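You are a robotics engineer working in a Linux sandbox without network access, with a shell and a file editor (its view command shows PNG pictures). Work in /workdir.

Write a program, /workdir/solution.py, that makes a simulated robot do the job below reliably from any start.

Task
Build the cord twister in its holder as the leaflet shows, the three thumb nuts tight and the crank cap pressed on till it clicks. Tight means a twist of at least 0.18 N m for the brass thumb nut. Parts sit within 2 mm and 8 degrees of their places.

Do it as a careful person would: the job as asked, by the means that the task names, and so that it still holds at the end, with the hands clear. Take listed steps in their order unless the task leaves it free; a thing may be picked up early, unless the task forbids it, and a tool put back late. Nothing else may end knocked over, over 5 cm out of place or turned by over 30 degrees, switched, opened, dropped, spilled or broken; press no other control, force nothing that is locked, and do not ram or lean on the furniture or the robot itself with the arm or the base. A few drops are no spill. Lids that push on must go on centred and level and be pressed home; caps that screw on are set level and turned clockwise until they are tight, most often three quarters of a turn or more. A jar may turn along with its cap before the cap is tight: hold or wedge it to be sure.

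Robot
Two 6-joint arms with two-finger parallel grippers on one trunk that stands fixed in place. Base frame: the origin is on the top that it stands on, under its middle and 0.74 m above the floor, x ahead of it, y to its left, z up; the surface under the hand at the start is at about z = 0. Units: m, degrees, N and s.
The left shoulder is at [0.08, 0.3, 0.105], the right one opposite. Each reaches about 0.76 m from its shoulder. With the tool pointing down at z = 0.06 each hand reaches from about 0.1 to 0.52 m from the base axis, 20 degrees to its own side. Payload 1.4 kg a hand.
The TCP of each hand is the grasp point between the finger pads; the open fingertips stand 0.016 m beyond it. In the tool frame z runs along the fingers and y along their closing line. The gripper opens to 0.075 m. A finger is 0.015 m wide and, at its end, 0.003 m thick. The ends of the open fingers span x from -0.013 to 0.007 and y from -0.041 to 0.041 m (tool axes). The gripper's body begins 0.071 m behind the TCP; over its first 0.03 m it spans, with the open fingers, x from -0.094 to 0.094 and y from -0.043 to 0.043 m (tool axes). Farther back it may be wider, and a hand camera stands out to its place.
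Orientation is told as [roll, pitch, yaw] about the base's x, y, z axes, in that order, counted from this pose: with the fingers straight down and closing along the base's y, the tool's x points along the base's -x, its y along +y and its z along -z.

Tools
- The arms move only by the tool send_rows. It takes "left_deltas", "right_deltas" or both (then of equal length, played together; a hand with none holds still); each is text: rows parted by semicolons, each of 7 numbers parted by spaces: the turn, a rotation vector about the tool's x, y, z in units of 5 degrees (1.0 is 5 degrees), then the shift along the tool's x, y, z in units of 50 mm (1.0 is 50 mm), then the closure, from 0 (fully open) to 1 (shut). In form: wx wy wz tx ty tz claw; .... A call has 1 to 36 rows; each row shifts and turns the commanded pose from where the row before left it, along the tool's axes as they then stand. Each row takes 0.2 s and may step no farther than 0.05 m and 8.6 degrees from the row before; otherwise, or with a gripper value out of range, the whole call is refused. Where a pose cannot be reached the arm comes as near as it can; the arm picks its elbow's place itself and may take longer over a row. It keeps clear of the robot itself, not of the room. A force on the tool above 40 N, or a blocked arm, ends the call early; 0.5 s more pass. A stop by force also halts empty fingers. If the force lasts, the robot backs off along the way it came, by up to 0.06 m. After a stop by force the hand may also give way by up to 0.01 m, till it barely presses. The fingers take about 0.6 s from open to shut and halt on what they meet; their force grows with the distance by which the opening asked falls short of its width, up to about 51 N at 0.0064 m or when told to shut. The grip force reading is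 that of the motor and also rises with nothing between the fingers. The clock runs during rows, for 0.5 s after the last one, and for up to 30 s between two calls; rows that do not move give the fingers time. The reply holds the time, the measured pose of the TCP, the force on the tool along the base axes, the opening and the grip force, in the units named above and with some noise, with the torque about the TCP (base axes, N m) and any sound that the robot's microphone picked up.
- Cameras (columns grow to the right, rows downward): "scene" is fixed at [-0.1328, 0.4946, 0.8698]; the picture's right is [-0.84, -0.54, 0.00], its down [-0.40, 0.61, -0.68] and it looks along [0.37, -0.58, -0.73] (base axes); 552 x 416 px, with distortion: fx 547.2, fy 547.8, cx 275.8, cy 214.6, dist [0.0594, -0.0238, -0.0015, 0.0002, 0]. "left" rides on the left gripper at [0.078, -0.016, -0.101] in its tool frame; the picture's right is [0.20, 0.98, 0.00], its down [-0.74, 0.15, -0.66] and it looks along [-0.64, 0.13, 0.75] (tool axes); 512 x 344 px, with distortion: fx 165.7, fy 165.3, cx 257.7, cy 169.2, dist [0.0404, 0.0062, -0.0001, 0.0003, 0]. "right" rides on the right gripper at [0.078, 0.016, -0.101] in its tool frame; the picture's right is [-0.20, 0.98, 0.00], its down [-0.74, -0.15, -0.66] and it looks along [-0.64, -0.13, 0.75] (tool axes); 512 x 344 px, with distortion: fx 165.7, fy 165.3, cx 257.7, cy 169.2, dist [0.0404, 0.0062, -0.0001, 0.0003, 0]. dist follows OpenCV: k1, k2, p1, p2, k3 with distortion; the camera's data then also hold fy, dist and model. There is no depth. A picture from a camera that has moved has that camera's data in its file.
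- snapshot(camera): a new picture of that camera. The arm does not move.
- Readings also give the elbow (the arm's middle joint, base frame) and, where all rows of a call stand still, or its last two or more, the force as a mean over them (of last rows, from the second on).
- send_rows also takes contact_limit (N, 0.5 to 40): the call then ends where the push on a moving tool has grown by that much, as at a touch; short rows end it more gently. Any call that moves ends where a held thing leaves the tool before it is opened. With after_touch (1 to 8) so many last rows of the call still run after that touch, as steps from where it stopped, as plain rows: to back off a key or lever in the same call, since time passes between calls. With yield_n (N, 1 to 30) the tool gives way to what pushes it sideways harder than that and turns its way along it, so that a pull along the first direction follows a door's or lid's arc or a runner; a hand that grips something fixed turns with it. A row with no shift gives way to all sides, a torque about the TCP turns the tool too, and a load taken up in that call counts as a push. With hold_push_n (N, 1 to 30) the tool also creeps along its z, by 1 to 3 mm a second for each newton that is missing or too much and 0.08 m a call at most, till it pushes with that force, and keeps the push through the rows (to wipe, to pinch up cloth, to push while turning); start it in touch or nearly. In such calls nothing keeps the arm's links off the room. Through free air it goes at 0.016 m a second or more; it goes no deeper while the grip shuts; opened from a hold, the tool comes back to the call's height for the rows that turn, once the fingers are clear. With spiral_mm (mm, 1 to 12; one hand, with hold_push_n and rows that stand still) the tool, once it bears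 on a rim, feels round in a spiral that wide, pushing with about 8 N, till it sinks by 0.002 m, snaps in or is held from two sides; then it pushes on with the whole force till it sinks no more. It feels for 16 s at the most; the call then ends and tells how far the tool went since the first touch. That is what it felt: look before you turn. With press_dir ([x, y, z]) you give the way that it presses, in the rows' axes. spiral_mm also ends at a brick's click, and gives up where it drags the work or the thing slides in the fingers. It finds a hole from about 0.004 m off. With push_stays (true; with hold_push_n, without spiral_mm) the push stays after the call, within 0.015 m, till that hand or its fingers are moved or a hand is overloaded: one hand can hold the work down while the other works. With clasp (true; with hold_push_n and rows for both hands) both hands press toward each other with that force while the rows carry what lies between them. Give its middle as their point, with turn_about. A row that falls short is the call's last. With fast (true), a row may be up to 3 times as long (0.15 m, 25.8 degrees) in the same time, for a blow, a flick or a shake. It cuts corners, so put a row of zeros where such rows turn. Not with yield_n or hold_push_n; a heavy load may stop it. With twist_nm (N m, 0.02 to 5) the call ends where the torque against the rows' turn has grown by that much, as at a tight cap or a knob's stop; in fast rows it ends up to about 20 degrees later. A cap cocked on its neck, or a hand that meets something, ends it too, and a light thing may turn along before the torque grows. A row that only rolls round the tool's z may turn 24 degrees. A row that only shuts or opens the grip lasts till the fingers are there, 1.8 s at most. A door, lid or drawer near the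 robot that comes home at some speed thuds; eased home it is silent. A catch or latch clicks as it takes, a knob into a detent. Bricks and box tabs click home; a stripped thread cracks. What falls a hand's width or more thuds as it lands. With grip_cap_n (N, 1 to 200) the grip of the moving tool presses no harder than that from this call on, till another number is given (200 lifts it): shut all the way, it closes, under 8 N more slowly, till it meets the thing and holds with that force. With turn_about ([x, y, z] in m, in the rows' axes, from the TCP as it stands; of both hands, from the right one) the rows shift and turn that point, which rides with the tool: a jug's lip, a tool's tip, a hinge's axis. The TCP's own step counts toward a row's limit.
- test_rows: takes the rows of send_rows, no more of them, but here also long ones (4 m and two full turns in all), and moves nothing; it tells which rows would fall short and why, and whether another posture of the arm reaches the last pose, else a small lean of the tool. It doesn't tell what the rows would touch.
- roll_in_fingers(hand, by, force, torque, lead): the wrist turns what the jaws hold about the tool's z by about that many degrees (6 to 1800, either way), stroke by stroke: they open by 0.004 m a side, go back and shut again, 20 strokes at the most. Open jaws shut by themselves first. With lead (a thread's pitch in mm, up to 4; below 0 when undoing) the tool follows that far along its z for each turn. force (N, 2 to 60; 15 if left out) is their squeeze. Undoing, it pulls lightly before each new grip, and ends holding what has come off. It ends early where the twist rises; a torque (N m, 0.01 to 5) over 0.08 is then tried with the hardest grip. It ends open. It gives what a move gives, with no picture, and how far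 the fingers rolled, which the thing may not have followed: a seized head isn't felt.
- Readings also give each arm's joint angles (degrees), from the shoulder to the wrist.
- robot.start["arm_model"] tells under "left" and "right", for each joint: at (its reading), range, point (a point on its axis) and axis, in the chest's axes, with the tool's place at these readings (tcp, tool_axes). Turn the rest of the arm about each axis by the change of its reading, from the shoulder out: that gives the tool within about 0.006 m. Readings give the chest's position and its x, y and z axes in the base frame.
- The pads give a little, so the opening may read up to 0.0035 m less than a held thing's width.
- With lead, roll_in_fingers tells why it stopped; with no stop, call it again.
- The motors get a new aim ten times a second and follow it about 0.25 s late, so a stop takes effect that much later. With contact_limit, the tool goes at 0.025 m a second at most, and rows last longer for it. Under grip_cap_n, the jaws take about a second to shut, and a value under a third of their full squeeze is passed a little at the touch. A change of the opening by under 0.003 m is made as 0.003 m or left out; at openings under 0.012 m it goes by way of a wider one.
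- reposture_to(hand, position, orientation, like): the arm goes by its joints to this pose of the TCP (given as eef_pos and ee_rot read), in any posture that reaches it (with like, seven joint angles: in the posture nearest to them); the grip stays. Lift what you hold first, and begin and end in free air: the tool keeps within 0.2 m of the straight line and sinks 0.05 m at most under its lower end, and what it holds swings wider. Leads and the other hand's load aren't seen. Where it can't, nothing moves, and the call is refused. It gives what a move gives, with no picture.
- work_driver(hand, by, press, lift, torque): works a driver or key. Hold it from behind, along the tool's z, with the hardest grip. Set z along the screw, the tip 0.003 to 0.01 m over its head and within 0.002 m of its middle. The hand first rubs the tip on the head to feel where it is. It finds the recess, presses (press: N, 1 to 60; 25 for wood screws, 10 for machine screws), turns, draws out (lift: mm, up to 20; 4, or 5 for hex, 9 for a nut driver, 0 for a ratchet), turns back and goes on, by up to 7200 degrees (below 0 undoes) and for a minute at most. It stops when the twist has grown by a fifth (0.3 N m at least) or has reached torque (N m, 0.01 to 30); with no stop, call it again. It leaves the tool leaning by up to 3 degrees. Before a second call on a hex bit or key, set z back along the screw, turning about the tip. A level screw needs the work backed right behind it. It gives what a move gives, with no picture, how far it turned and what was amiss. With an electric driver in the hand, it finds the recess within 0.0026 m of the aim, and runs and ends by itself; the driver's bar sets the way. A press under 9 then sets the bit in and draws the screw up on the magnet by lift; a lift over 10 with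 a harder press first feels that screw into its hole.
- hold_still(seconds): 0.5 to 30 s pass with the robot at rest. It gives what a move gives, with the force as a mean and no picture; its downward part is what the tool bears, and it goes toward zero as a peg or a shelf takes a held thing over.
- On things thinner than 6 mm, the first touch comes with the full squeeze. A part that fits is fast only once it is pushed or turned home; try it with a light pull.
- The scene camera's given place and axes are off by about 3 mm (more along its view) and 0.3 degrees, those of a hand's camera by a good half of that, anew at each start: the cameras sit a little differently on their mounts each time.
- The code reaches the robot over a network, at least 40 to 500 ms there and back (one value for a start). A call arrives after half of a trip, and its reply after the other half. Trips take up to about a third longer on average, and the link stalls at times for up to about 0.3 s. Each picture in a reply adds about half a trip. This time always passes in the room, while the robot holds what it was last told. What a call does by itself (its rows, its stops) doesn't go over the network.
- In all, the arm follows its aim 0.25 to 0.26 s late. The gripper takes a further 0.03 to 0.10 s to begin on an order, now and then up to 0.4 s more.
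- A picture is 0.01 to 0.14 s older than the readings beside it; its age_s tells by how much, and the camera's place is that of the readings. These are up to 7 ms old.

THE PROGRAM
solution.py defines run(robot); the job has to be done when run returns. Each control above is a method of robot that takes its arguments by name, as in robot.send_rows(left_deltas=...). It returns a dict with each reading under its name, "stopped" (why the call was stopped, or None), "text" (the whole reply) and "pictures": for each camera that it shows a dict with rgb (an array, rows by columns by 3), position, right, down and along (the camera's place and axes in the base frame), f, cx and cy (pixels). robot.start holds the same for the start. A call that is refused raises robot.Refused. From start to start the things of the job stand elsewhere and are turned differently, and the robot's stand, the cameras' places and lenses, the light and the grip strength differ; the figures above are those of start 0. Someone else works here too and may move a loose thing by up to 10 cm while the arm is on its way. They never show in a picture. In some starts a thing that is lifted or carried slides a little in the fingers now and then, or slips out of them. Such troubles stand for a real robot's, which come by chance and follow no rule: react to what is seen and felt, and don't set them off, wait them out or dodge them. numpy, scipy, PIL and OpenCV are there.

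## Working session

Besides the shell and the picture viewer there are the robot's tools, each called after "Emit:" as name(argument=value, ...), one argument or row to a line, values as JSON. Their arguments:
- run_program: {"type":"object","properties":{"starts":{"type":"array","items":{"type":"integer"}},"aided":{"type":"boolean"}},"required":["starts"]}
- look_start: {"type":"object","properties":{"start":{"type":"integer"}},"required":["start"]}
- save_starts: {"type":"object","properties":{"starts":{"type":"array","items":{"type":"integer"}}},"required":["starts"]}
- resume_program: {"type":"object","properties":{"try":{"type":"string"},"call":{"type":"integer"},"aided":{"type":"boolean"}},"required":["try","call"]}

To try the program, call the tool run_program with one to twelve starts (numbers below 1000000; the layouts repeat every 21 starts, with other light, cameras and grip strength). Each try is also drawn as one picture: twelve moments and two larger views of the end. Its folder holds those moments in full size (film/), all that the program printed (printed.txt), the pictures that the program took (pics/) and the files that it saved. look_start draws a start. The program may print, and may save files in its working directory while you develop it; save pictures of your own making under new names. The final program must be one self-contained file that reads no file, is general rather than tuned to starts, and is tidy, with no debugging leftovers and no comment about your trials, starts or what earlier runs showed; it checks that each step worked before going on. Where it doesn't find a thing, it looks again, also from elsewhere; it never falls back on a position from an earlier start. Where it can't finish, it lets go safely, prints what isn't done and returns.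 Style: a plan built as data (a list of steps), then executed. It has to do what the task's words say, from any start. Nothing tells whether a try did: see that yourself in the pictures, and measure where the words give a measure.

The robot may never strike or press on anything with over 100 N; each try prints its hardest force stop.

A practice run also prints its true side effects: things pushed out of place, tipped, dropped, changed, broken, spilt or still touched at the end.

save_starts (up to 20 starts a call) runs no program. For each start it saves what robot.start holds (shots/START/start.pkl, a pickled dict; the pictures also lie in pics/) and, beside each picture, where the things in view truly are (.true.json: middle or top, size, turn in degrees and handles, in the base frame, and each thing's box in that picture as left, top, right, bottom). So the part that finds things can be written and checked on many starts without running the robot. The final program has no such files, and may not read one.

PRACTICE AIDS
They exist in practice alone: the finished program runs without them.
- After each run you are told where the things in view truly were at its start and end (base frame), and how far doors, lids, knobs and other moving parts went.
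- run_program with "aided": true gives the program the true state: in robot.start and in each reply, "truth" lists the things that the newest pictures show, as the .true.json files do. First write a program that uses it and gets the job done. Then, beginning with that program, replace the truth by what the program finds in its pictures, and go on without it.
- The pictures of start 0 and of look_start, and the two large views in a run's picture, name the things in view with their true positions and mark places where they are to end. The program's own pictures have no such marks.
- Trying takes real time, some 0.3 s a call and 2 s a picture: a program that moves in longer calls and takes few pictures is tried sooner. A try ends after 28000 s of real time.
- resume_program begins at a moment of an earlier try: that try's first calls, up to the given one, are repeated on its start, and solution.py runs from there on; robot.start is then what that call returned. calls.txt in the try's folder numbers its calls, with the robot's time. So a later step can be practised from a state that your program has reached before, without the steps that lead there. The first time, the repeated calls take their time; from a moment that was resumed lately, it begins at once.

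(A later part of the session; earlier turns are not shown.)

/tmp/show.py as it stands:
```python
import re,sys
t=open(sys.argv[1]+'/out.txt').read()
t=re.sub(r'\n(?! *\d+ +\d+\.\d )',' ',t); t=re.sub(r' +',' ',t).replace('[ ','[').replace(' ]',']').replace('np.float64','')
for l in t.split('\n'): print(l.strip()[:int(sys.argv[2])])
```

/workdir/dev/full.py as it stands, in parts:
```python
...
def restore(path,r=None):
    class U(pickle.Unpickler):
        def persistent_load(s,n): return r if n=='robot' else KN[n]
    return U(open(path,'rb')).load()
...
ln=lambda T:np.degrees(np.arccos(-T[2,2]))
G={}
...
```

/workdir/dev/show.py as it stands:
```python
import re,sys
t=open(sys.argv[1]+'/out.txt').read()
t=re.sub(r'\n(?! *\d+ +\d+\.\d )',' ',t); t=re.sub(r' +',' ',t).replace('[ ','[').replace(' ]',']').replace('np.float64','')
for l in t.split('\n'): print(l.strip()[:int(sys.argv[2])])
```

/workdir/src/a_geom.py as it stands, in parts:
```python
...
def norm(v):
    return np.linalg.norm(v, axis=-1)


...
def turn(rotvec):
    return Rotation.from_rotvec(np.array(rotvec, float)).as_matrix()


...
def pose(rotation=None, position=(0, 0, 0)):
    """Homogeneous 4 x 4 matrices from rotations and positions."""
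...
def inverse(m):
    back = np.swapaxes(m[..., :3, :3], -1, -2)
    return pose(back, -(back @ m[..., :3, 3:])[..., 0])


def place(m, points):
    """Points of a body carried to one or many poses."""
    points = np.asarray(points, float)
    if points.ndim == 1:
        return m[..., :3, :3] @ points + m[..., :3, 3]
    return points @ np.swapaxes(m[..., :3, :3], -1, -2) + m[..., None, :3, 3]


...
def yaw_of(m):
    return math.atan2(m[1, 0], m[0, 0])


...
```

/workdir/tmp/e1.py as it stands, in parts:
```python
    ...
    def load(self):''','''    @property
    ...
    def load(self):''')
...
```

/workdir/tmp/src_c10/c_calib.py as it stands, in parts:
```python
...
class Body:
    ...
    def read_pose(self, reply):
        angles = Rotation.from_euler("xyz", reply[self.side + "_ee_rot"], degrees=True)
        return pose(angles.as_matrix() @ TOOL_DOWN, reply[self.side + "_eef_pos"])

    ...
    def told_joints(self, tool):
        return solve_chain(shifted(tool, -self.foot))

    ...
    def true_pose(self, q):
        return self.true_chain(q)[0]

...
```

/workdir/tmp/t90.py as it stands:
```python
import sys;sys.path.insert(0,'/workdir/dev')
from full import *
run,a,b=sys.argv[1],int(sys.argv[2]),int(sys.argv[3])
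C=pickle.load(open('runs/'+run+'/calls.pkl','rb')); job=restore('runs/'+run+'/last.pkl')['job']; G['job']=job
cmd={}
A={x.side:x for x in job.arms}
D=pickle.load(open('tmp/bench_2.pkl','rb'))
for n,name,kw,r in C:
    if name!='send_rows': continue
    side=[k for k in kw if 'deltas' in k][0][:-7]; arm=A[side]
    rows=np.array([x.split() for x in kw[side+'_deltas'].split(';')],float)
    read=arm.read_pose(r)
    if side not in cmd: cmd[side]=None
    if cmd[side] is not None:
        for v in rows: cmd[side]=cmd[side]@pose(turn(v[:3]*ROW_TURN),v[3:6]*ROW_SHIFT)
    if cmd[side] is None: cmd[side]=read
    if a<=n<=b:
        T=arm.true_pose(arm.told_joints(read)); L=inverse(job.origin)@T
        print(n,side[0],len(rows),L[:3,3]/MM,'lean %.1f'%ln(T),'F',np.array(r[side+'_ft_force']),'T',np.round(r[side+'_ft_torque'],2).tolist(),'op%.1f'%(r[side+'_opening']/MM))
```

```bash
cd /workdir; python dev/show.py runs/045_start93 160 | awk '$1>=593 && $1<=810' | grep -v " tighten "; python tmp/t90.py 045_start93 626 643
```

```text
593 1178.9 confirm ov0.92 T[0. 1. -0.5] t0
593 1178.9 STEP s20 thumb nut 1 tight cpu137
600 1198.1 regrip -0.2 [0.3 -0.6 -0.5] tw -0.01 op36.3
601 1202.2 regrip -119.5 [0.5 0.9 -1.3] tw 0.05 op25.2
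602 1207.5 regrip -119.4 [0.6 2.7 2.2] tw 0.11 op25.2
603 1212.9 regrip -119.4 [1.1 2.7 0.9] tw 0.05 op25.2
604 1218.5 regrip -119.2 [1.2 3.6 0.4] tw 0.01 op25.2
605 1223.9 regrip -119.3 [1.2 2.4 -0.6] tw 0.01 op25.0
606 1229.2 regrip -119.4 [1.2 2.5 1.] tw 0.04 op24.8
607 1234.6 regrip -119.5 [1.9 4.3 -0.6] tw 0.06 op24.8
625 1261.0 regrip -118.8 [1.8 4.2 0.2] tw 0.1 op24.4
626 1266.3 regrip -119.2 [1.8 3.8 -0.2] tw 0.05 op24.8
646 1294.0 confirm ov0.91 T[-1.1 1. -2.] t0
646 1294.0 STEP s21 thumb nut 2 tight cpu138
653 1312.9 regrip -0.3 [0.1 -0.6 0.5] tw -0.01 op35.7
654 1317.5 regrip -149.9 [0.2 -0.7 -0.5] tw 0.07 op24.8
655 1323.7 regrip -149.7 [0.9 -1.6 -0.4] tw 0.07 op24.8
656 1329.8 regrip -149.8 [1.2 -1.9 -0.3] tw 0.09 op24.8
657 1336.0 regrip -149.7 [0.8 -1.6 -0.4] tw 0.09 op24.8
658 1342.1 regrip -149.7 [0.9 -1.4 -0.4] tw 0.11 op24.8
659 1348.3 regrip -149.8 [2. -2.1 -0.5] tw 0.06 op24.8
660 1354.7 regrip -149.8 [2.2 -1.7 -0.3] tw 0.08 op24.8
661 1360.9 regrip -149.7 [1.7 -1.4 -0.5] tw 0.08 op24.8
662 1367.0 regrip -149.7 [2.8 -2.1 -0.5] tw 0.07 op24.8
663 1373.0 regrip -149.9 [2.3 -1.6 -0.5] tw 0.05 op24.8
664 1379.2 regrip -149.7 [2.9 -1.3 -0.5] tw 0.02 op24.8
665 1385.6 regrip -149.6 [3. -1. -0.4] tw 0.06 op24.6
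666 1391.7 regrip -149.8 [3. -0.8 -0.4] tw 0.05 op24.6
667 1397.7 regrip -149.7 [4. -1.9 -0.5] tw 0.06 op24.6
689 1429.9 regrip -149.6 [4.4 -1.7 -0.7] tw 0.13 op24.4
695 1442.3 ! send_rows {} stopped in row 2 (right hand): the held thing left the tool; the commanded pose is now the measured one ['stopped in row 2 (right hand
695 1442.3 TROUBLE thumb nut 2 tight: the right arm was stopped in row 2 (right hand): the held thing left the tool
702 1453.0 regrip -0.1 [0.2 -0.7 -0.5] tw 0.01 op35.9
710 1463.4 confirm ov0.87 T[1. 0.9 0.] t0
710 1463.4 STEP s22 thumb nut 3 tight cpu140
716 1475.6 regrip -0.2 [0.6 -0.6 0.9] tw -0.03 op35.7
717 1480.5 regrip -209.7 [-1.3 2.9 -1.2] tw 0.03 op25.0
718 1487.5 regrip -209.2 [-3.9 6. -1.5] tw 0.05 op24.8
732 1508.2 confirm ov0.87 T[1.1 0. -4.] t0
732 1508.2 TROUBLE thumb nut 3 tight: a brass thumb nut was not seen in its seat
738 1520.2 regrip -0.1 [-0.2 -0.8 0.4] tw 0.01 op36.3
778 1574.6 regrip -207.3 [0.3 0.5 -1.6] tw 0.1 op24.8
779 1581.2 regrip -209.6 [-1.7 3.5 -1.3] tw 0.01 op25.6
780 1588.2 regrip -209.4 [-1.8 3.7 -1.4] tw 0.06 op24.8
808 1627.7 confirm ov0.93 T[0.1 -0. -2.] t0
808 1627.7 STEP s23 crank cpu142
808 1627.7 PLAN crank[123 -41 26] t0 s0.67 right c0.7 g18 o32 [-10. 0. 24.] leans 15 14 to [0 0 110] t0 direct 0s
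626 l 17 [ 26.3  48.4 110.4] lean 12.0 F [ 2.4 -1.   2.5] T [-0.1, 0.01, 0.05] op24.8
627 l 10 [ 18.7  42.4 110. ] lean 12.8 F [-1.3  0.6  0.5] T [-0.04, -0.08, -0.02] op24.4
628 l 2 [ 17.7  41.9 110.3] lean 12.7 F [0.  0.4 0.6] T [-0.14, -0.09, 0.01] op24.4
629 l 2 [ 18.4  43.5 109.9] lean 12.8 F [ 1.  -2.   1.8] T [0.1, 0.09, 0.04] op24.4
630 l 2 [ 18.3  43.9 109.9] lean 12.7 F [-4.8  4.6 -0.4] T [-0.28, -0.17, 0.06] op24.4
631 l 2 [ 18.1  44.3 110. ] lean 12.4 F [-4.2  3.   1.4] T [-0.18, -0.17, 0.09] op24.4
632 l 2 [ 18.2  44.9 110.2] lean 12.3 F [ 0.5 -0.2  1.1] T [-0.17, -0.06, 0.04] op24.4
633 l 2 [ 17.7  45.4 109.8] lean 12.3 F [-4.4  5.4  0.5] T [-0.1, 0.02, -0.02] op24.4
634 l 2 [ 18.1  46.6 110.2] lean 12.0 F [ 1.  -0.1  0.9] T [-0.09, 0.0, 0.03] op24.4
635 l 2 [ 18.2  47.4 109.9] lean 12.1 F [-3.6  5.8 -0.2] T [-0.05, 0.05, 0.04] op24.4
636 l 2 [ 19.   48.4 109.9] lean 11.8 F [-5.9  6.2  0.5] T [-0.13, -0.1, 0.05] op24.4
637 l 2 [ 19.9  48.7 110.2] lean 11.8 F [ 0.  -0.6  1.4] T [-0.1, -0.03, 0.05] op24.4
638 l 2 [ 20.6  49.6 110. ] lean 11.7 F [-1.2  0.4  0.7] T [-0.06, -0.08, 0.03] op24.4
639 l 2 [ 21.3  50.2 109.7] lean 11.8 F [-3.9  4.3  0.5] T [0.0, 0.03, 0.1] op24.4
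640 l 2 [ 22.5  50.7 110.2] lean 11.6 F [-2.2  3.4  0.7] T [-0.09, -0.18, 0.02] op24.4
641 l 2 [ 23.5  50.8 110.1] lean 11.5 F [-2.3  3.5  0.9] T [-0.08, -0.16, 0.03] op24.4
642 l 2 [ 24.6  51.1 109.7] lean 11.6 F [-2.8  2.5  0.4] T [-0.04, 0.01, 0.08] op24.4
643 l 1 [ 24.9  51.6 109.7] lean 11.2 F [-6.   5.4  0.1] T [-0.12, -0.06, -0.03] op24.4
```

```bash
cd /workdir; cat src/e_arm.py
```

```text
# ---------------------------------------------------------------- moving an arm

class Trouble(Exception):
    """Something went otherwise than planned; the step may be tried again."""


class Unfinished(Exception):
    """The job cannot go on."""


ROW_SHIFT, ROW_TURN = 0.05, 5 * DEG
STIFFNESS = np.array([80.0, 80, 80, 10, 10, 10])


def between(a, b, shift=0.01, angle=4 * DEG):
    """Poses on the straight way from a to b, without a."""
    step = difference(b, a)
    count = max(1, math.ceil(norm(step[:3]) / shift), math.ceil(norm(step[3:]) / angle))
    return np.array([nudged(a, step * (k + 1) / count) for k in range(count)])


def joint_steps(a, b, angle=3 * DEG):
    return np.linspace(a, b, 2 + int(np.abs(b - a).max() / angle))[1:]


class Arm(Body):
    """An arm's readings, the pose it was last told to take, and its basic moves."""

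    def __init__(self, robot, side):
        super().__init__(side, robot.start)
        self.limits[2, 0] = 25 * DEG
        self.robot, self.claw, self.trim, self.held = robot, 0.0, np.zeros(3), None
        self.random, self.clicked, self.balked = np.random.default_rng(1), False, None
        self.parked = np.radians((-45 * self.sign, -40, 118, 50, 0, 0))
        upper_arm = (chain(self.parked)[1][:2] + self.foot) * (1, -1, 1)
        self.hull = np.concatenate([skin(corners, 35) for corners, _ in hand_pieces(0.03, self.sign)[-4:]])
        feet = [block(WORLD, (48, 70), (y - 69, y + 69), (0, 56), 34) for y in (300, -300)] + [post(WORLD, 59, (0, 128), self.foot[:2] / MM)]
        self.barred = np.array([*feet, rod(*upper_arm, 80), post(WORLD, 85, (0, 140), upper_arm[0, :2] / MM)])
        self.note(robot.start)
        self.command = self.read

    def note(self, reply):
        self.read = self.read_pose(reply)
        self.q = self.told_joints(self.read)
        self.opening = reply[self.side + "_opening"]
        self.twist = reply[self.side + "_ft_torque"][2]
        self.reply = self.listen(reply)

    def listen(self, reply):
        self.clicked |= bool(re.search("heard.*(snap|click)", reply.get("text", "")))
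        return reply

    @property
    def tool(self):
        return self.true_pose(self.q)

    def play(self, steps, **options):
        """Sends poses, in the terms of the readings, and finger openings as rows. Gives why it stopped early, if it did."""
        rows, poses = [], []
        for step in steps:
            if np.isscalar(step):
                self.claw, step = 1 - min(step, OPEN) / OPEN, self.command
            for told in between(self.command, step, 0.048, (25 if options.get("fast") else 8.4) * DEG):
                way, self.command = inverse(self.command) @ told, told
                poses.append(told)
                rows.append(" ".join(f"{value:.5f}" for value in (*turn_vector(way[:3, :3]) / ROW_TURN, *way[:3, 3] / ROW_SHIFT, self.claw)))
        for first in range(0, len(rows), 36):
            try:
                self.note(self.robot.send_rows(**{self.side + "_deltas": ";".join(rows[first:first + 36])}, **options))
            except self.robot.Refused as refusal:
                raise Unfinished(f"a move was refused: {refusal}") from None
            barred = re.search(r"row (\d+): the arm would meet", self.reply["text"])
            self.balked = self.told_joints(poses[first + int(barred[1]) - 1]) if barred else None
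            if self.reply["stopped"] or "out of reach" in self.reply["text"]:
                self.command = self.read
                return self.reply["stopped"] or "out of reach"
        return None

    def move(self, steps, **options):
        stopped = self.play(steps, **options)
        if stopped:
            raise Trouble(f"the {self.side} arm was {stopped.split(';')[0]}")

    def follow(self, corners, solids=None, load=None, rest=0):
        """Moves through joint positions, the slower the nearer things are, since the arm cuts corners."""
        told = [self.command]
        for a, b in zip([self.told_joints(self.command), *corners], corners):
            q = joint_steps(a, b, 0.25 * DEG)
            room = np.full(len(q), Cloud.FAR) if solids is None else np.repeat(self.clearance(q[::8], solids, load=load), 8)
            paces = np.maximum(ndimage.minimum_filter1d(room, 33) / Cloud.FAR, 0.55) ** 2
            fine = self.told_pose(q)
            for here, beyond, pace in zip(fine, fine[1:], paces):
                step = difference(beyond, told[-1])
                if norm(step[:3]) > 0.042 * pace or norm(step[3:]) > 8 * DEG * math.sqrt(pace):
                    told.append(here)
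            told.append(fine[-1])
        self.move(told[1:] + told[-1:] * rest)
        self.trim = np.zeros(3)

    def travel(self, goal, solids, load=None, rest=0):
        self.follow(self.route(goal, solids, load), solids, load, rest)

    def aim(self, tool, push=(0, 0, 0), point=(0, 0, 0)):
        """The pose to ask for so that the soft joints rest at a true pose while a point of the tool pushes.

        At the end of the arm's reach the tool leans outward about that point.
        """
        tool = shifted(tool, self.trim)
        outward = np.cross(unit((tool[:3, 3] - self.foot) * (1, 1, 0)), UP)
        for lean in np.arange(0, 16) * DEG:
            q = self.joints(turned_about(tool, place(tool, point), lean * outward))
            points, axes, told = joint_axes(q)
            q = q + dot(axes, np.cross(place(told, point) - points, push)) / STIFFNESS
            q[4:] = np.clip(q[4:], *self.limits[4:].T)
            if self.slack(q) >= 0:
                return self.told_pose(q)
        raise Trouble(f"out of the {self.side} arm's reach")

    def glide(self, tool, stride=8 * MM, rest=0, **load):
        """Moves straight to a true pose."""
        goal = self.aim(tool, **load)
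        self.move([*between(self.command, goal, stride), *[goal] * rest])

    def settle(self, tool, within=0.8 * MM, point=(0, 0, 0), tries=3):
        """Moves to a true pose and makes up for the joints' friction until a point of the tool is there."""
        self.glide(tool, rest=1)
        for _ in range(tries):
            miss = place(tool, point) - place(self.tool, point)
            if norm(miss) < within:
                break
            self.trim = self.trim + 0.7 * miss
            self.glide(tool)

    def set_jaws(self, opening, **options):
        self.play([opening], **options)

    def look(self):
        view = View(self.listen(self.robot.snapshot(camera=self.side))["pictures"][self.side], self)
        view.q, view.pose = self.q, self.mount
        cover_up(view, [skin(corners, 10) for corners, _ in hand_pieces(self.opening, self.sign)[:-2]], 4)
        view.pose = self.camera(self.q)
        return view

    def solids(self):
        """The arm with the room that the robot keeps around it."""
        tool, (shoulder, elbow, pitch, cross) = self.true_chain(self.q)
        solids = np.array(hand_solids(tool, self.opening, self.sign) + [rod(shoulder, elbow, 50), rod(elbow, pitch, 50), rod(pitch, cross, 45)])
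        solids[:, 14:] += 20 * MM
        return list(solids)

    def clearance(self, q, solids, opening=None, load=None):
        """The room around the arm, its hand and a load (a cloud in the tool frame) at joint positions."""
        q = np.reshape(q, (-1, 6))
        tool, centres = self.true_chain(q)
        hand = hand_cloud(round((self.opening if opening is None else opening) / MM), self.sign)
        solids = np.r_[np.reshape(solids, (-1, 16)), self.barred]
        shares = np.linspace(0, 1, 7)[:, None]
        links = np.concatenate([centres[:, k, None] * (1 - shares) + centres[:, k + 1, None] * shares for k in (1, 2)], 1)
        own = segment_gap(place(tool, self.hull), centres[:, 0], centres[:, 1]) - 0.036
        room = [hand.clearance(tool, solids), signed_distance(solids, links).min((1, 2), initial=1) - 0.045, own.min(1, initial=1)]
        return np.min(room + ([load.clearance(tool, solids)] if load else []), 0)

    def effort(self, q, start=None):
        return norm((q - (self.q if start is None else start)) * (1.5, 1.5, 1.5, 1, 1, 0.6))

    def route(self, goal, solids, load=None):
        """Joint positions to pass on a clear way to a goal: straight if possible, else lifted or round about."""
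        if self.slack(goal) < 0:
            raise Trouble(f"out of the {self.side} arm's reach")
        ends = np.array([self.q, goal])
        end_room, end_slack = self.clearance(ends, solids, load=load), self.slack(ends).min()

        def clear(q):
            wanted = np.minimum(margin, (end_room - MM + 2.5 * margin * self.effort(q[:, None], ends)).min(1))
            allowed = self.balked is None or self.effort(q, self.balked) >= 0.95 * np.minimum(self.effort(ends, self.balked).min(), 0.3)
            return allowed & (self.clearance(q, solids, load=load) >= wanted) & (self.slack(q) > min(end_slack - DEG, DEG))

        lift = np.array([0, -1, 0, 0, 0, 0]) * DEG
        raised = self.joints(shifted(self.true_pose(ends)[:, None], np.array([[20], [45], [80]]) * MM * UP))
        lifted = np.concatenate([*raised, *(ends[:, None] + np.array([[6], [13], [22], [35]]) * lift)])
        for count, margin in ((0, 26 * MM), (50, 22 * MM), (50, 14 * MM), (200, 9 * MM)):
            draw = self.random.uniform(0, 1, (2, count, 1))
            stops = np.r_[lifted, ends[0] + (ends[1] - ends[0]) * draw[0] + 45 * lift * draw[1] + self.random.normal(0, 16 * DEG, (count, 6))]
            stops = stops[self.slack(stops) > DEG]
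            stops = np.r_[ends, stops[clear(stops)]]
            costs, known = self.effort(stops[:, None], stops) ** (1 + count / 300) + 0.1, set()
            for _ in range(30 + count):
                before, way = sparse.csgraph.dijkstra(costs, indices=1, return_predecessors=True)[1], [0]
                while before[way[-1]] >= 0:
                    way.append(before[way[-1]])
                for a, b in set(zip(way, way[1:])) - known:
                    q = joint_steps(stops[a], stops[b], 2 * DEG)
                    if not all(clear(q[k::3]).all() for k in range(min(3, len(q)))):
                        costs[a, b] = costs[b, a] = 0
                        break
                    known.add((a, b))
                else:
                    if len(way) > 1:
                        return stops[way[1:]]
                    break
        raise Trouble(f"no clear way for the {self.side} arm")

    def viewpoints(self, target, distances, elevations, count=4000):
        """Reachable joint positions from which the camera shows a point, clear of the fingers; and the eyes."""
        draw = self.random.uniform
        back = (axis_turn(2, draw(0, 2 * math.pi, count)) @ axis_turn(1, math.pi / 2 - np.radians(draw(*elevations, count))))
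        off_middle = axis_turn(0, np.radians(draw(-30, -17, count))) @ axis_turn(1, np.radians(draw(-15, 15, count)))
        rotation = back @ TOOL_DOWN @ axis_turn(2, draw(0, 2 * math.pi, count)) @ off_middle
        eyes = target + back[:, :, 2] * draw(*distances, (count, 1))
        q = self.joints(pose(rotation, eyes) @ inverse(self.mount))
        reached = self.slack(q) > 4 * DEG
        return q[reached], eyes[reached]
```

```bash
cd /workdir; cat tmp/t90.py; sed -n '/def widest_stroke/,/^$/p' src/k_plan.py; grep -n "NUT = " -A8 src/h_parts.py; grep -n "NUT_OPENING" src/*.py; cat dev/off2.py | head -60
```

```text
import sys;sys.path.insert(0,'/workdir/dev')
from full import *
run,a,b=sys.argv[1],int(sys.argv[2]),int(sys.argv[3])
C=pickle.load(open('runs/'+run+'/calls.pkl','rb')); job=restore('runs/'+run+'/last.pkl')['job']; G['job']=job
cmd={}
A={x.side:x for x in job.arms}
D=pickle.load(open('tmp/bench_2.pkl','rb'))
for n,name,kw,r in C:
    if name!='send_rows': continue
    side=[k for k in kw if 'deltas' in k][0][:-7]; arm=A[side]
    rows=np.array([x.split() for x in kw[side+'_deltas'].split(';')],float)
    read=arm.read_pose(r)
    if side not in cmd: cmd[side]=None
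    if cmd[side] is not None:
        for v in rows: cmd[side]=cmd[side]@pose(turn(v[:3]*ROW_TURN),v[3:6]*ROW_SHIFT)
    if cmd[side] is None: cmd[side]=read
    if a<=n<=b:
        T=arm.true_pose(arm.told_joints(read)); L=inverse(job.origin)@T
        print(n,side[0],len(rows),L[:3,3]/MM,'lean %.1f'%ln(T),'F',np.array(r[side+'_ft_force']),'T',np.round(r[side+'_ft_torque'],2).tolist(),'op%.1f'%(r[side+'_opening']/MM))
def widest_stroke(arm, part, solids):
    """How an arm can best turn a nut on its stud: the move that begins a stroke, and the stroke's angle."""
    best, frames = (None, 0), part.frame @ spins(72)
    for lean in (-13, -6, -20, 0):
        rotation = axis_turn(1, lean * DEG) @ TOOL_DOWN
        hand = pose(rotation, (11 * UP - 8 * rotation[:, 2]) * MM)
        q = arm.joints(shifted(frames @ hand, np.array([0, 20])[:, None, None] * MM * UP))
        free = (arm.slack(q).min(0) > 5 * DEG) & (arm.clearance(np.nan_to_num(q[0]), solids, NUT_OPENING) > MM)
        runs, count = ndimage.label(np.tile(free, 2))
        for run in (np.flatnonzero(runs == k + 1) for k in range(count)):
            angle = (len(run) - 1) // 6 * 30 * DEG
            if angle > best[1]:
                start = frames[run[len(run) // 2 + round(angle / DEG / 10)] % 72]
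                best = Move(arm, part, NUT.grips[0], hand, 0, start, NUT_OPENING, 20 * MM * UP, None, start, 20 * MM * UP), angle
    return best
127:NUT = Kind("brass thumb nut", 3, (Piece(BRASS, (4, 14), 12.7), Piece(BRASS, (0, 4), 6.8)),
128-           ((14, 3.2, 0, 0), (0, 3.2, 0, 0)), (Grip(26, (4, 14)),))
129-CRANK = Kind("crank", 1, (Piece(BROWN, (12, 39.5), 7.5, (47, 47)), Piece(STEEL, (0, 12), x=(-9, 55.8), y=(-8.8, 8.8))), ((12, 4, 0, 0),),
130-             (Grip(18, (0, 12), 14, flat=True), Grip(18, (0, 12), 24, flat=True, dislike=0.3), Grip(15, (14, 39), 47, dislike=6)), (0,), (18, -18), round=False)
131-CAP = Kind("crank cap", 1, (Piece(BLACK, (0, 12.3), 7.9),), ((0, 3.1, 0, 0),), (Grip(16, (0, 12.3)),))
132-RACK = Kind("rack", 1, (Piece(WOOD, (0, 4), x=(-120, 145), y=(115, 275)), Piece(WOOD, (0, 14), x=(-120, -65), y=(115, 275)),
133-                        Piece(WOOD, (0, 44), x=(-10, 40), y=(115, 275)), Piece(WOOD, (0, 14), x=(88, 132), y=(173, 217))))
134-TRAY = Kind("tray", 1, (Piece(WOOD, (0, 8), x=(-120, 165), y=(-275, -115)), *(Piece(WOOD, (8, 20), 2.5, (-45, -45), (y, y)) for y in (-140, -195, -250))))
135-PADDLE = Kind("paddle", 1, (Piece(WOOD, (50, DECK), DECK_RADIUS), Piece(WOOD, (50, DECK), x=(-130, -60), y=(-15, 15)),
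src/k_plan.py:9:NUT_OPENING = 36 * MM
src/k_plan.py:257:        free = (arm.slack(q).min(0) > 5 * DEG) & (arm.clearance(np.nan_to_num(q[0]), solids, NUT_OPENING) > MM)
src/k_plan.py:263:                best = Move(arm, part, NUT.grips[0], hand, 0, start, NUT_OPENING, 20 * MM * UP, None, start, 20 * MM * UP), angle
src/n_work.py:387:        return [self.aim(0, 0, self.spin), NUT_OPENING, *self.arc(self.spin, 0, 0, 0, 21 * DEG), self.aim(0), 0.0]
"offline benches from saved surveys"
import sys,os,glob;sys.path.insert(0,'/workdir/dev')
import ld;sol=ld.load_src();from sol import *
from rec import *
np.set_printoptions(precision=2,suppress=True,linewidth=200)
U6=np.array([MM]*3+[DEG]*3)
NAMES=('brass bush','pinion spindle','spacer','drive gear','gear cover','twister crank','brass thumb nut','crank cap'); KIND=dict(zip(NAMES,(BUSH,PINION,SPACER,DRIVE,COVER,CRANK,NUT,CAP)))
def zoom(v,k,box=None,gamma=1):
    x0,y0,x1,y1=box or (0,0,*v.size)
    M=np.array([[k,0,-k*x0],[0,k,-k*y0]],float); im=cv2.warpAffine(v.rgb[...,::-1],M,(int((x1-x0)*k),int((y1-y0)*k)),flags=cv2.INTER_CUBIC)
    if gamma!=1: im=(255*(im/255.)**gamma).astype(np.uint8)
    def dots(P,c=(0,255,0),r=0):
        for p in (v.project(P)-[x0,y0])*k: cv2.circle(im,(int(round(p[0])),int(round(p[1]))),r or int(im.shape[0]>300),c,-1)
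    return im,dots
def around(v,p,size,out=300,gamma=1):
    c=v.project(p); h=size/2*v.focal[0]/v.local(p)[2]
    return zoom(v,(out+.01)/(2*h),(c[0]-h,c[1]-h,c[0]+h,c[1]+h),gamma)
def sheet(ims,n,path='/workdir/tmp/a.png'):
    ims=list(ims); ims+=[0*ims[0]]*(-len(ims)%n); cv2.imwrite(path,np.vstack([np.hstack(ims[i:i+n]) for i in range(0,len(ims),n)]))
def draw(v,kind,F,size=None,out=200,gamma=.7,more=()):
    im,d=around(v,place(F,kind.middle),size or 2.6*kind.size+.006,out,gamma); P,T,s=kind.outline(place(inverse(F),v.eye)); d(place(F,P))
    for k,G in more: d(place(G,k.outline(place(inverse(G),v.eye))[0]),(0,0,255))
    return im
def true_frame(origin): return origin@inverse(flat_pose(.348,round((origin[1,3]+.005)/.05)*.05-.005,0))
def truth_frame(kind,t,M):
    R=axis_turn(2,np.radians(t['yaw']))@axis_turn(0,np.radians(t['tilt'])); P=kind.points; c=(P.min(0)+P.max(0))/2
    F=M@pose(R,np.array(t['centre'])-R@c)
    return F@flat_pose(0,0,90*DEG) if kind is COVER else F
def true_parts(truth,M): return [Part(KIND[t['name']],truth_frame(KIND[t['name']],t,M)) for t in truth if t['name'] in KIND and 'centre' in t]
def dump(b,path):
    pickle.dump(dict(start=b.start,errors=[a.errors for a in b.arms],tint=[a.tint for a in b.arms],origin=b.origin,rack=b.rack,room=b.room,supports=b.supports,
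        views=[freeze(v) for v in b.views],parts=[(p.kind.name,p.frame,p.score,p.seated,p.inspected) for p in b.parts],truth=b.truth),open(path,'wb'))
def undump(path,robot=None,views=True):
    D=pickle.load(open(path,'rb'))
    class R: start=D['start']
    b=Bench(R); A={a.side:a for a in b.arms}; b.start=D['start']; K={k.name:k for k in KINDS+(PADDLE,)}
    for a,e,t in zip(b.arms,D['errors'],D['tint']): a.errors=e; a.tint=t; a.q=a.parked; a.command=a.told_pose(a.q)
    b.origin,b.rack,b.room,b.supports,b.truth=(D[k] for k in('origin','rack','room','supports','truth')); b.views=[thaw(d,sol,A) for d in D['views']] if views else []
    b.room[:6]=room_solids(b.origin)[:6]; b.parts=[Part(K[n],*r) for n,*r in D['parts']]; b.paddle=b.parts[0]; b.M=true_frame(b.origin); return b
def convert(run):
    D=pickle.load(open('/workdir/runs/'+run+'/data.pkl','rb'))
    class R: start=D['start']
    b=Bench(R); A={a.side:a for a in b.arms}; V=[thaw(d,sol,A) for d in D['views']]; b.start={k:v for k,v in D['start'].items() if k!='pictures'}
    for v in V: v.pose=v.arm.camera(v.q); v.arm_solids=np.zeros((0,16)); v.__dict__.pop('white',None)
    b.views=V[:24]; b.find_origin(); b.views=V
    for v in V[24:]: v.pose=v.arm.camera(v.q)
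    b.anchor(Survey(b.arms,b.views),(2,1.5,1,.7,.6,.5,.4)); b.find_boards()
    b.truth=list({(t['name'],tuple(np.round(np.array(t['centre'])/.003))):t for v in V for t in getattr(v,'truth',None) or [] if 'centre' in t}.values())
    dump(b,'/workdir/tmp/bench_%s.pkl'%run.split('start')[1])
```

```bash
cd /workdir; cat > tmp/t100.py <<'E'
import sys;sys.path.insert(0,'/workdir/dev')
from full import *
run,a,b=sys.argv[1],int(sys.argv[2]),int(sys.argv[3])
C=pickle.load(open('runs/'+run+'/calls.pkl','rb')); job=restore('runs/'+run+'/last.pkl')['job']; G['job']=job
A={x.side:x for x in job.arms}; cmd={}
for n,name,kw,r in C:
    if name!='send_rows': continue
    side=[k for k in kw if 'deltas' in k][0][:-7]; arm=A[side]
    rows=np.array([x.split() for x in kw[side+'_deltas'].split(';')],float)
    read=arm.read_pose(r)
    if side not in cmd: cmd[side]=arm.read_pose(job.robot.start) if 0 else read
    else:
        for v in rows: cmd[side]=cmd[side]@pose(turn(v[:3]*ROW_TURN),v[3:6]*ROW_SHIFT)
    if r.get('stopped') or 'out of reach' in r.get('text',''): cmd[side]=read
    if a<=n<=b:
        q=arm.told_joints(read); T=arm.true_pose(q); L=inverse(job.origin)@T
        studs=np.c_[STUDS,[103]*3]*MM; s=studs[norm(studs-L[:3,3]).argmin()]
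        print(n,side[0],len(rows),'stud in tool',place(inverse(L),s)/MM,'yaw %.0f lean %.1f'%(yaw_of(L)/DEG,ln(T)),'q',np.rint(q/DEG).astype(int),'F',np.array(r[side+'_ft_force']),'T',np.round(r[side+'_ft_torque'],2).tolist(),'op%.1f f%.0f'%(r[side+'_opening']/MM,r[side+'_finger_force']))
E
python tmp/t100.py 045_start93 598 612;python tmp/t100.py 045_start93 624 644 | sed -n '1~2p'; python tmp/t100.py 045_start93 715 760
```

```text
598 l 5 stud in tool [ 0.4  1.4 11.7] yaw -165 lean 12.7 q [-44  38  53  79   9  59] F [ 1.1 -2.4  0.8] T [0.03, 0.04, -0.04] op36.3 f0
599 l 2 stud in tool [-1.2  1.6 10.8] yaw -165 lean 12.6 q [-44  38  54  79   9  59] F [ 1.6 -1.2  0.8] T [0.02, 0.04, -0.02] op36.3 f0
600 l 2 stud in tool [-2.2  2.   7.7] yaw -165 lean 12.7 q [-45  38  55  78   9  59] F [ 1.3 -1.8  0.7] T [0.02, 0.0, -0.01] op36.3 f0
601 l 12 stud in tool [1.  1.  6.2] yaw 76 lean 12.4 q [-45  37  56  77 -13 -58] F [-1.9  1.9  0. ] T [-0.09, -0.12, 0.05] op25.2 f15
602 l 17 stud in tool [-0.   1.4  9.9] yaw 76 lean 12.1 q [-45  37  56  78 -12 -58] F [-5.8  6.9 -0.5] T [-0.07, -0.17, 0.11] op25.2 f15
603 l 17 stud in tool [-0.4  0.9  8.7] yaw 76 lean 12.3 q [-45  37  57  77 -12 -58] F [ 2.  -0.7  0.9] T [-0.07, -0.02, 0.05] op25.2 f14
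604 l 17 stud in tool [-1.4  1.   8.4] yaw 76 lean 12.3 q [-45  37  57  77 -12 -58] F [-0.7  3.2 -1.1] T [-0.09, -0.01, 0.01] op25.2 f15
605 l 17 stud in tool [-0.4  0.6  7.1] yaw 76 lean 12.2 q [-45  37  56  77 -12 -58] F [-1.   1.8 -0.4] T [-0.05, -0.07, 0.01] op25.0 f15
606 l 17 stud in tool [-0.2  0.7  8.8] yaw 76 lean 12.2 q [-45  37  56  77 -12 -58] F [ 2.3 -3.3  3.6] T [-0.07, 0.13, 0.04] op24.8 f16
607 l 17 stud in tool [-2.3  0.4  7.6] yaw 75 lean 11.8 q [-45  37  57  77 -12 -58] F [-1.2  2.   0. ] T [0.0, -0.07, 0.06] op24.8 f17
608 l 10 stud in tool [-4.5  0.3  9.5] yaw -165 lean 13.1 q [-45  37  56  78  10  60] F [ 1.1 -1.6  2.7] T [0.0, -0.01, 0.01] op24.4 f44
609 l 2 stud in tool [-4.4  0.3  9.4] yaw -169 lean 12.9 q [-45  37  56  77   9  56] F [-0.1  0.7  0.9] T [-0.16, -0.12, 0.04] op24.4 f45
610 l 2 stud in tool [-4.4  0.5  9.4] yaw -173 lean 12.7 q [-45  37  56  77   9  52] F [-0.9 -0.9  1.1] T [-0.17, -0.11, 0.03] op24.4 f45
611 l 2 stud in tool [-3.9  0.3  9.3] yaw -176 lean 12.8 q [-45  37  57  76   8  48] F [-3.6  2.8  0.3] T [-0.14, -0.11, 0.1] op24.4 f44
612 l 2 stud in tool [-4.3  0.5  9.1] yaw 179 lean 12.7 q [-45  36  58  75   7  44] F [-2.9  2.8  0.6] T [-0.07, -0.11, 0.07] op24.4 f44
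624 l 2 stud in tool [-2.3  0.6  8.6] yaw 84 lean 12.0 q [-45  36  58  75 -11 -50] F [0.2 1.  1.3] T [0.11, 0.12, 0.07] op24.4 f44
626 l 17 stud in tool [-1.8  0.5  7.9] yaw 76 lean 12.0 q [-45  37  57  76 -12 -58] F [ 2.4 -1.   2.5] T [-0.1, 0.01, 0.05] op24.8 f15
628 l 2 stud in tool [-6.9  1.4  9.1] yaw -169 lean 12.7 q [-45  37  56  77   9  56] F [0.  0.4 0.6] T [-0.14, -0.09, 0.01] op24.4 f44
630 l 2 stud in tool [-6.   0.6  8.4] yaw -177 lean 12.7 q [-45  36  58  75   8  48] F [-4.8  4.6 -0.4] T [-0.28, -0.17, 0.06] op24.4 f44
632 l 2 stud in tool [-6.   1.2  8.7] yaw 171 lean 12.3 q [-45  36  58  73   6  36] F [ 0.5 -0.2  1.1] T [-0.17, -0.06, 0.04] op24.4 f44
634 l 2 stud in tool [-6.1  1.7  8.7] yaw 155 lean 12.0 q [-45  35  59  71   3  21] F [ 1.  -0.1  0.9] T [-0.09, 0.0, 0.03] op24.4 f44
636 l 2 stud in tool [-6.   1.8  8.3] yaw 140 lean 11.8 q [-45  35  60  70   0   5] F [-5.9  6.2  0.5] T [-0.13, -0.1, 0.05] op24.4 f44
638 l 2 stud in tool [-5.2  1.9  8.2] yaw 124 lean 11.7 q [-45  35  60  70  -4 -10] F [-1.2  0.4  0.7] T [-0.06, -0.08, 0.03] op24.4 f44
640 l 2 stud in tool [-4.9  1.5  8.4] yaw 108 lean 11.6 q [-45  36  59  72  -7 -26] F [-2.2  3.4  0.7] T [-0.09, -0.18, 0.02] op24.4 f44
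642 l 2 stud in tool [-4.7  1.1  7.8] yaw 92 lean 11.6 q [-45  36  59  74  -9 -41] F [-2.8  2.5  0.4] T [-0.04, 0.01, 0.08] op24.4 f44
644 l 1 stud in tool [-5.   0.6  7.9] yaw 92 lean 11.3 q [-45  36  58  74  -9 -41] F [-2.2  1.9 -0.5] T [0.03, -0.01, -0.02] op32.3 f0
715 r 3 stud in tool [-2.5 -1.4 12.5] yaw -30 lean 5.4 q [ 49  16  89  79   7 103] F [-0.1  0.   1. ] T [-0.03, -0.01, -0.02] op35.7 f0
716 r 3 stud in tool [-2.1 -1.   8.3] yaw -30 lean 5.4 q [ 49  16  89  79   7 103] F [-0.3 -0.4  0.5] T [-0.04, 0.03, -0.03] op35.7 f0
717 r 16 stud in tool [-1.7 -0.4  6.2] yaw 120 lean 6.2 q [ 41  16  90  78  -4 -99] F [1.  1.  3.5] T [-0.03, -0.02, 0.03] op25.0 f14
718 r 25 stud in tool [-5.5  0.   6.2] yaw 121 lean 5.1 q [ 41  16  90  78  -3 -99] F [0.7 1.5 1.7] T [0.13, 0.03, 0.05] op24.8 f16
719 r 14 stud in tool [-7.9 -0.7  6.3] yaw -31 lean 4.1 q [ 48  16  90  78   6 102] F [ 0.  -2.8 -0.4] T [-0.03, 0.0, -0.06] op24.4 f44
720 r 2 stud in tool [-7.9 -0.9  6.4] yaw -34 lean 4.1 q [48 16 90 77  6 99] F [-1.2 -3.5 -0.3] T [-0.07, 0.02, 0.08] op24.4 f44
721 r 2 stud in tool [-7.9 -0.7  6.5] yaw -38 lean 4.1 q [48 16 89 77  6 95] F [ 1.8 -0.9  1. ] T [-0.06, 0.04, 0.06] op24.4 f43
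722 r 2 stud in tool [-8.4 -0.8  6.3] yaw -42 lean 4.1 q [48 17 89 77  6 91] F [-2.9 -4.5  0. ] T [0.09, -0.12, 0.08] op24.4 f44
723 r 2 stud in tool [-8.  -0.4  6.3] yaw -46 lean 4.0 q [48 17 89 76  6 87] F [-1.5 -5.  -0.5] T [-0.2, 0.35, 0.07] op24.4 f44
724 r 2 stud in tool [-8.1 -0.6  6.3] yaw -54 lean 4.1 q [48 17 88 76  6 79] F [-0.6 -0.3  0.9] T [-0.21, 0.18, 0.01] op24.4 f43
725 r 2 stud in tool [-8.7 -0.8  6.4] yaw -62 lean 4.1 q [48 17 88 75  5 72] F [-2.  -2.5  0. ] T [-0.15, 0.2, 0.04] op24.4 f43
726 r 2 stud in tool [-8.4 -0.8  6.3] yaw -70 lean 3.9 q [48 18 87 75  5 64] F [-0.5 -1.2 -0.3] T [0.03, 0.02, 0.12] op24.4 f43
727 r 2 stud in tool [-8.4 -0.9  6.4] yaw -78 lean 3.7 q [48 19 86 75  5 56] F [-0.1 -2.1  0.5] T [-0.04, 0.28, 0.03] op24.4 f44
728 r 2 stud in tool [-8.3 -1.3  6.3] yaw -85 lean 3.8 q [48 19 86 75  4 48] F [ 0.1 -3.6 -0.4] T [-0.01, 0.07, 0.1] op24.4 f44
729 r 2 stud in tool [-10.5   0.4   6.6] yaw -86 lean 3.6 q [47 19 86 75  4 49] F [1.5 2.  2.7] T [-0.03, 0.08, -0.06] op24.4 f43
730 r 1 stud in tool [-10.2  -0.4   6.6] yaw -85 lean 3.5 q [47 19 86 75  4 48] F [ 1.2  0.2 -0.1] T [0.01, -0.04, 0.0] op32.3 f0
731 r 3 stud in tool [-10.5  -1.9  23.8] yaw -85 lean 3.2 q [47 19 82 79  4 49] F [-1.6 -2.5 -1.1] T [0.05, -0.03, -0.01] op32.3 f0
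733 r 14 stud in tool [-2.6 -2.8 29.6] yaw -31 lean 5.0 q [ 48  15  85  83   7 102] F [0.3 0.9 0.8] T [-0.07, -0.03, -0.01] op32.3 f0
734 r 1 stud in tool [-1.6 -2.7 28. ] yaw -31 lean 5.2 q [ 48  16  85  83   7 103] F [-1.1 -0.4 -0.1] T [0.05, 0.01, -0.02] op36.3 f0
736 r 5 stud in tool [-2.7 -3.4 15.3] yaw -30 lean 5.3 q [ 48  16  88  80   7 103] F [0.6 0.9 0.8] T [-0.02, 0.0, -0.01] op36.3 f0
737 r 3 stud in tool [-1.5 -1.5 12. ] yaw -30 lean 5.2 q [ 49  16  89  79   7 103] F [0.  0.4 0.2] T [-0.05, 0.02, 0.01] op36.3 f0
738 r 3 stud in tool [ 0.2 -1.3  7.8] yaw -30 lean 5.3 q [ 49  16  90  79   7 102] F [0.3 0.4 0.9] T [-0.03, 0.01, 0.01] op36.3 f0
739 r 5 stud in tool [-0.1  0.1  6.2] yaw -30 lean 5.2 q [ 49  16  90  78   7 102] F [1.8 0.5 1.7] T [-0.02, 0.13, 0.02] op24.8 f44
740 r 2 stud in tool [ 0.4 -0.   6. ] yaw -34 lean 5.2 q [49 16 89 78  7 98] F [-3.6 -3.7  0.2] T [-0.11, 0.08, 0.09] op24.8 f44
741 r 2 stud in tool [-0.  -0.2  6.1] yaw -38 lean 5.2 q [49 16 89 77  7 94] F [ 0.1 -0.9  0.4] T [-0.09, 0.07, 0.08] op24.8 f43
742 r 2 stud in tool [-0.1 -0.5  6. ] yaw -42 lean 5.1 q [49 17 89 77  7 90] F [ 0.8 -1.3  1. ] T [-0.02, 0.03, 0.03] op24.8 f43
743 r 2 stud in tool [-0.1 -0.5  6.1] yaw -46 lean 5.1 q [49 17 88 77  7 87] F [ 0.4 -1.2  0.2] T [0.06, 0.01, 0.09] op24.8 f44
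744 r 2 stud in tool [-0.4 -0.6  6. ] yaw -53 lean 5.1 q [49 17 88 76  7 79] F [-0.4 -0.1 -0.5] T [-0.12, 0.22, 0.04] op24.8 f44
745 r 2 stud in tool [-0.3 -0.5  6.3] yaw -62 lean 4.9 q [49 18 87 76  6 71] F [ 1.6 -0.8  0.1] T [-0.05, 0.21, 0.04] op24.8 f44
746 r 2 stud in tool [-0.4 -0.7  6.2] yaw -69 lean 4.8 q [49 19 86 75  6 63] F [-0.8 -2.8 -0.1] T [0.16, -0.11, 0.06] op24.8 f44
747 r 2 stud in tool [-0.6 -0.6  6.2] yaw -77 lean 4.8 q [49 19 86 74  5 55] F [ 0.2 -0.4  0.4] T [-0.07, 0.3, 0.08] op24.8 f43
748 r 2 stud in tool [-0.3 -1.   6. ] yaw -86 lean 4.9 q [48 19 85 74  5 48] F [3.6 2.5 3.5] T [0.08, 0.17, 0.03] op24.8 f44
749 r 2 stud in tool [-1.2 -0.5  6. ] yaw -94 lean 5.0 q [48 20 85 74  4 40] F [-2.8 -2.6 -0.6] T [0.12, -0.1, 0.07] op24.8 f44
750 r 2 stud in tool [-1.  -0.8  6.2] yaw -101 lean 5.0 q [47 20 84 73  4 33] F [2.9 3.3 2.3] T [0.1, -0.01, 0.05] op24.8 f43
751 r 2 stud in tool [-0.9 -0.9  6. ] yaw -109 lean 5.3 q [47 20 84 73  3 25] F [ 0.1 -1.   1.2] T [0.11, 0.25, 0.06] op24.8 f44
752 r 2 stud in tool [-1.3 -0.4  6.1] yaw -117 lean 5.6 q [46 20 84 73  2 18] F [-0.7 -0.2  0.7] T [-0.04, 0.14, 0.05] op24.8 f43
753 r 2 stud in tool [-1.3 -0.4  6. ] yaw -126 lean 5.6 q [46 21 83 73  1 10] F [-0.7 -0.7 -0.3] T [0.11, 0.17, 0.08] op24.8 f43
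754 r 2 stud in tool [-1.4 -0.2  6.1] yaw -133 lean 5.7 q [45 21 83 73  1  3] F [-0.2  0.7  1. ] T [0.14, 0.14, 0.07] op24.8 f44
755 r 2 stud in tool [-1.4 -0.   6. ] yaw -141 lean 5.8 q [45 21 83 73  0 -4] F [1.3 0.1 2.2] T [0.03, 0.23, 0.09] op24.8 f44
756 r 2 stud in tool [-1.7 -0.2  5.9] yaw -149 lean 5.9 q [ 44  21  84  73  -1 -11] F [0.3 0.6 0.9] T [0.05, 0.22, 0.17] op24.8 f44
757 r 2 stud in tool [-1.7 -0.3  6. ] yaw -153 lean 5.8 q [ 44  21  83  73  -1 -15] F [1.7 1.  1.3] T [0.06, 0.21, 0.17] op24.8 f43
758 r 2 stud in tool [-1.8 -0.2  5.9] yaw -157 lean 5.8 q [ 44  21  84  73  -1 -19] F [1.8 0.5 2.2] T [0.09, 0.17, 0.16] op24.8 f44
759 r 2 stud in tool [-1.6  0.   5.9] yaw -160 lean 5.7 q [ 43  21  84  73  -1 -22] F [1.9 0.8 0.8] T [0.07, 0.27, 0.27] op24.8 f43
760 r 2 stud in tool [-1.4  0.3  6.1] yaw -164 lean 5.9 q [ 43  20  84  73  -2 -25] F [4.2 2.9 2.3] T [-0.02, 0.48, 0.29] op24.8 f44
```

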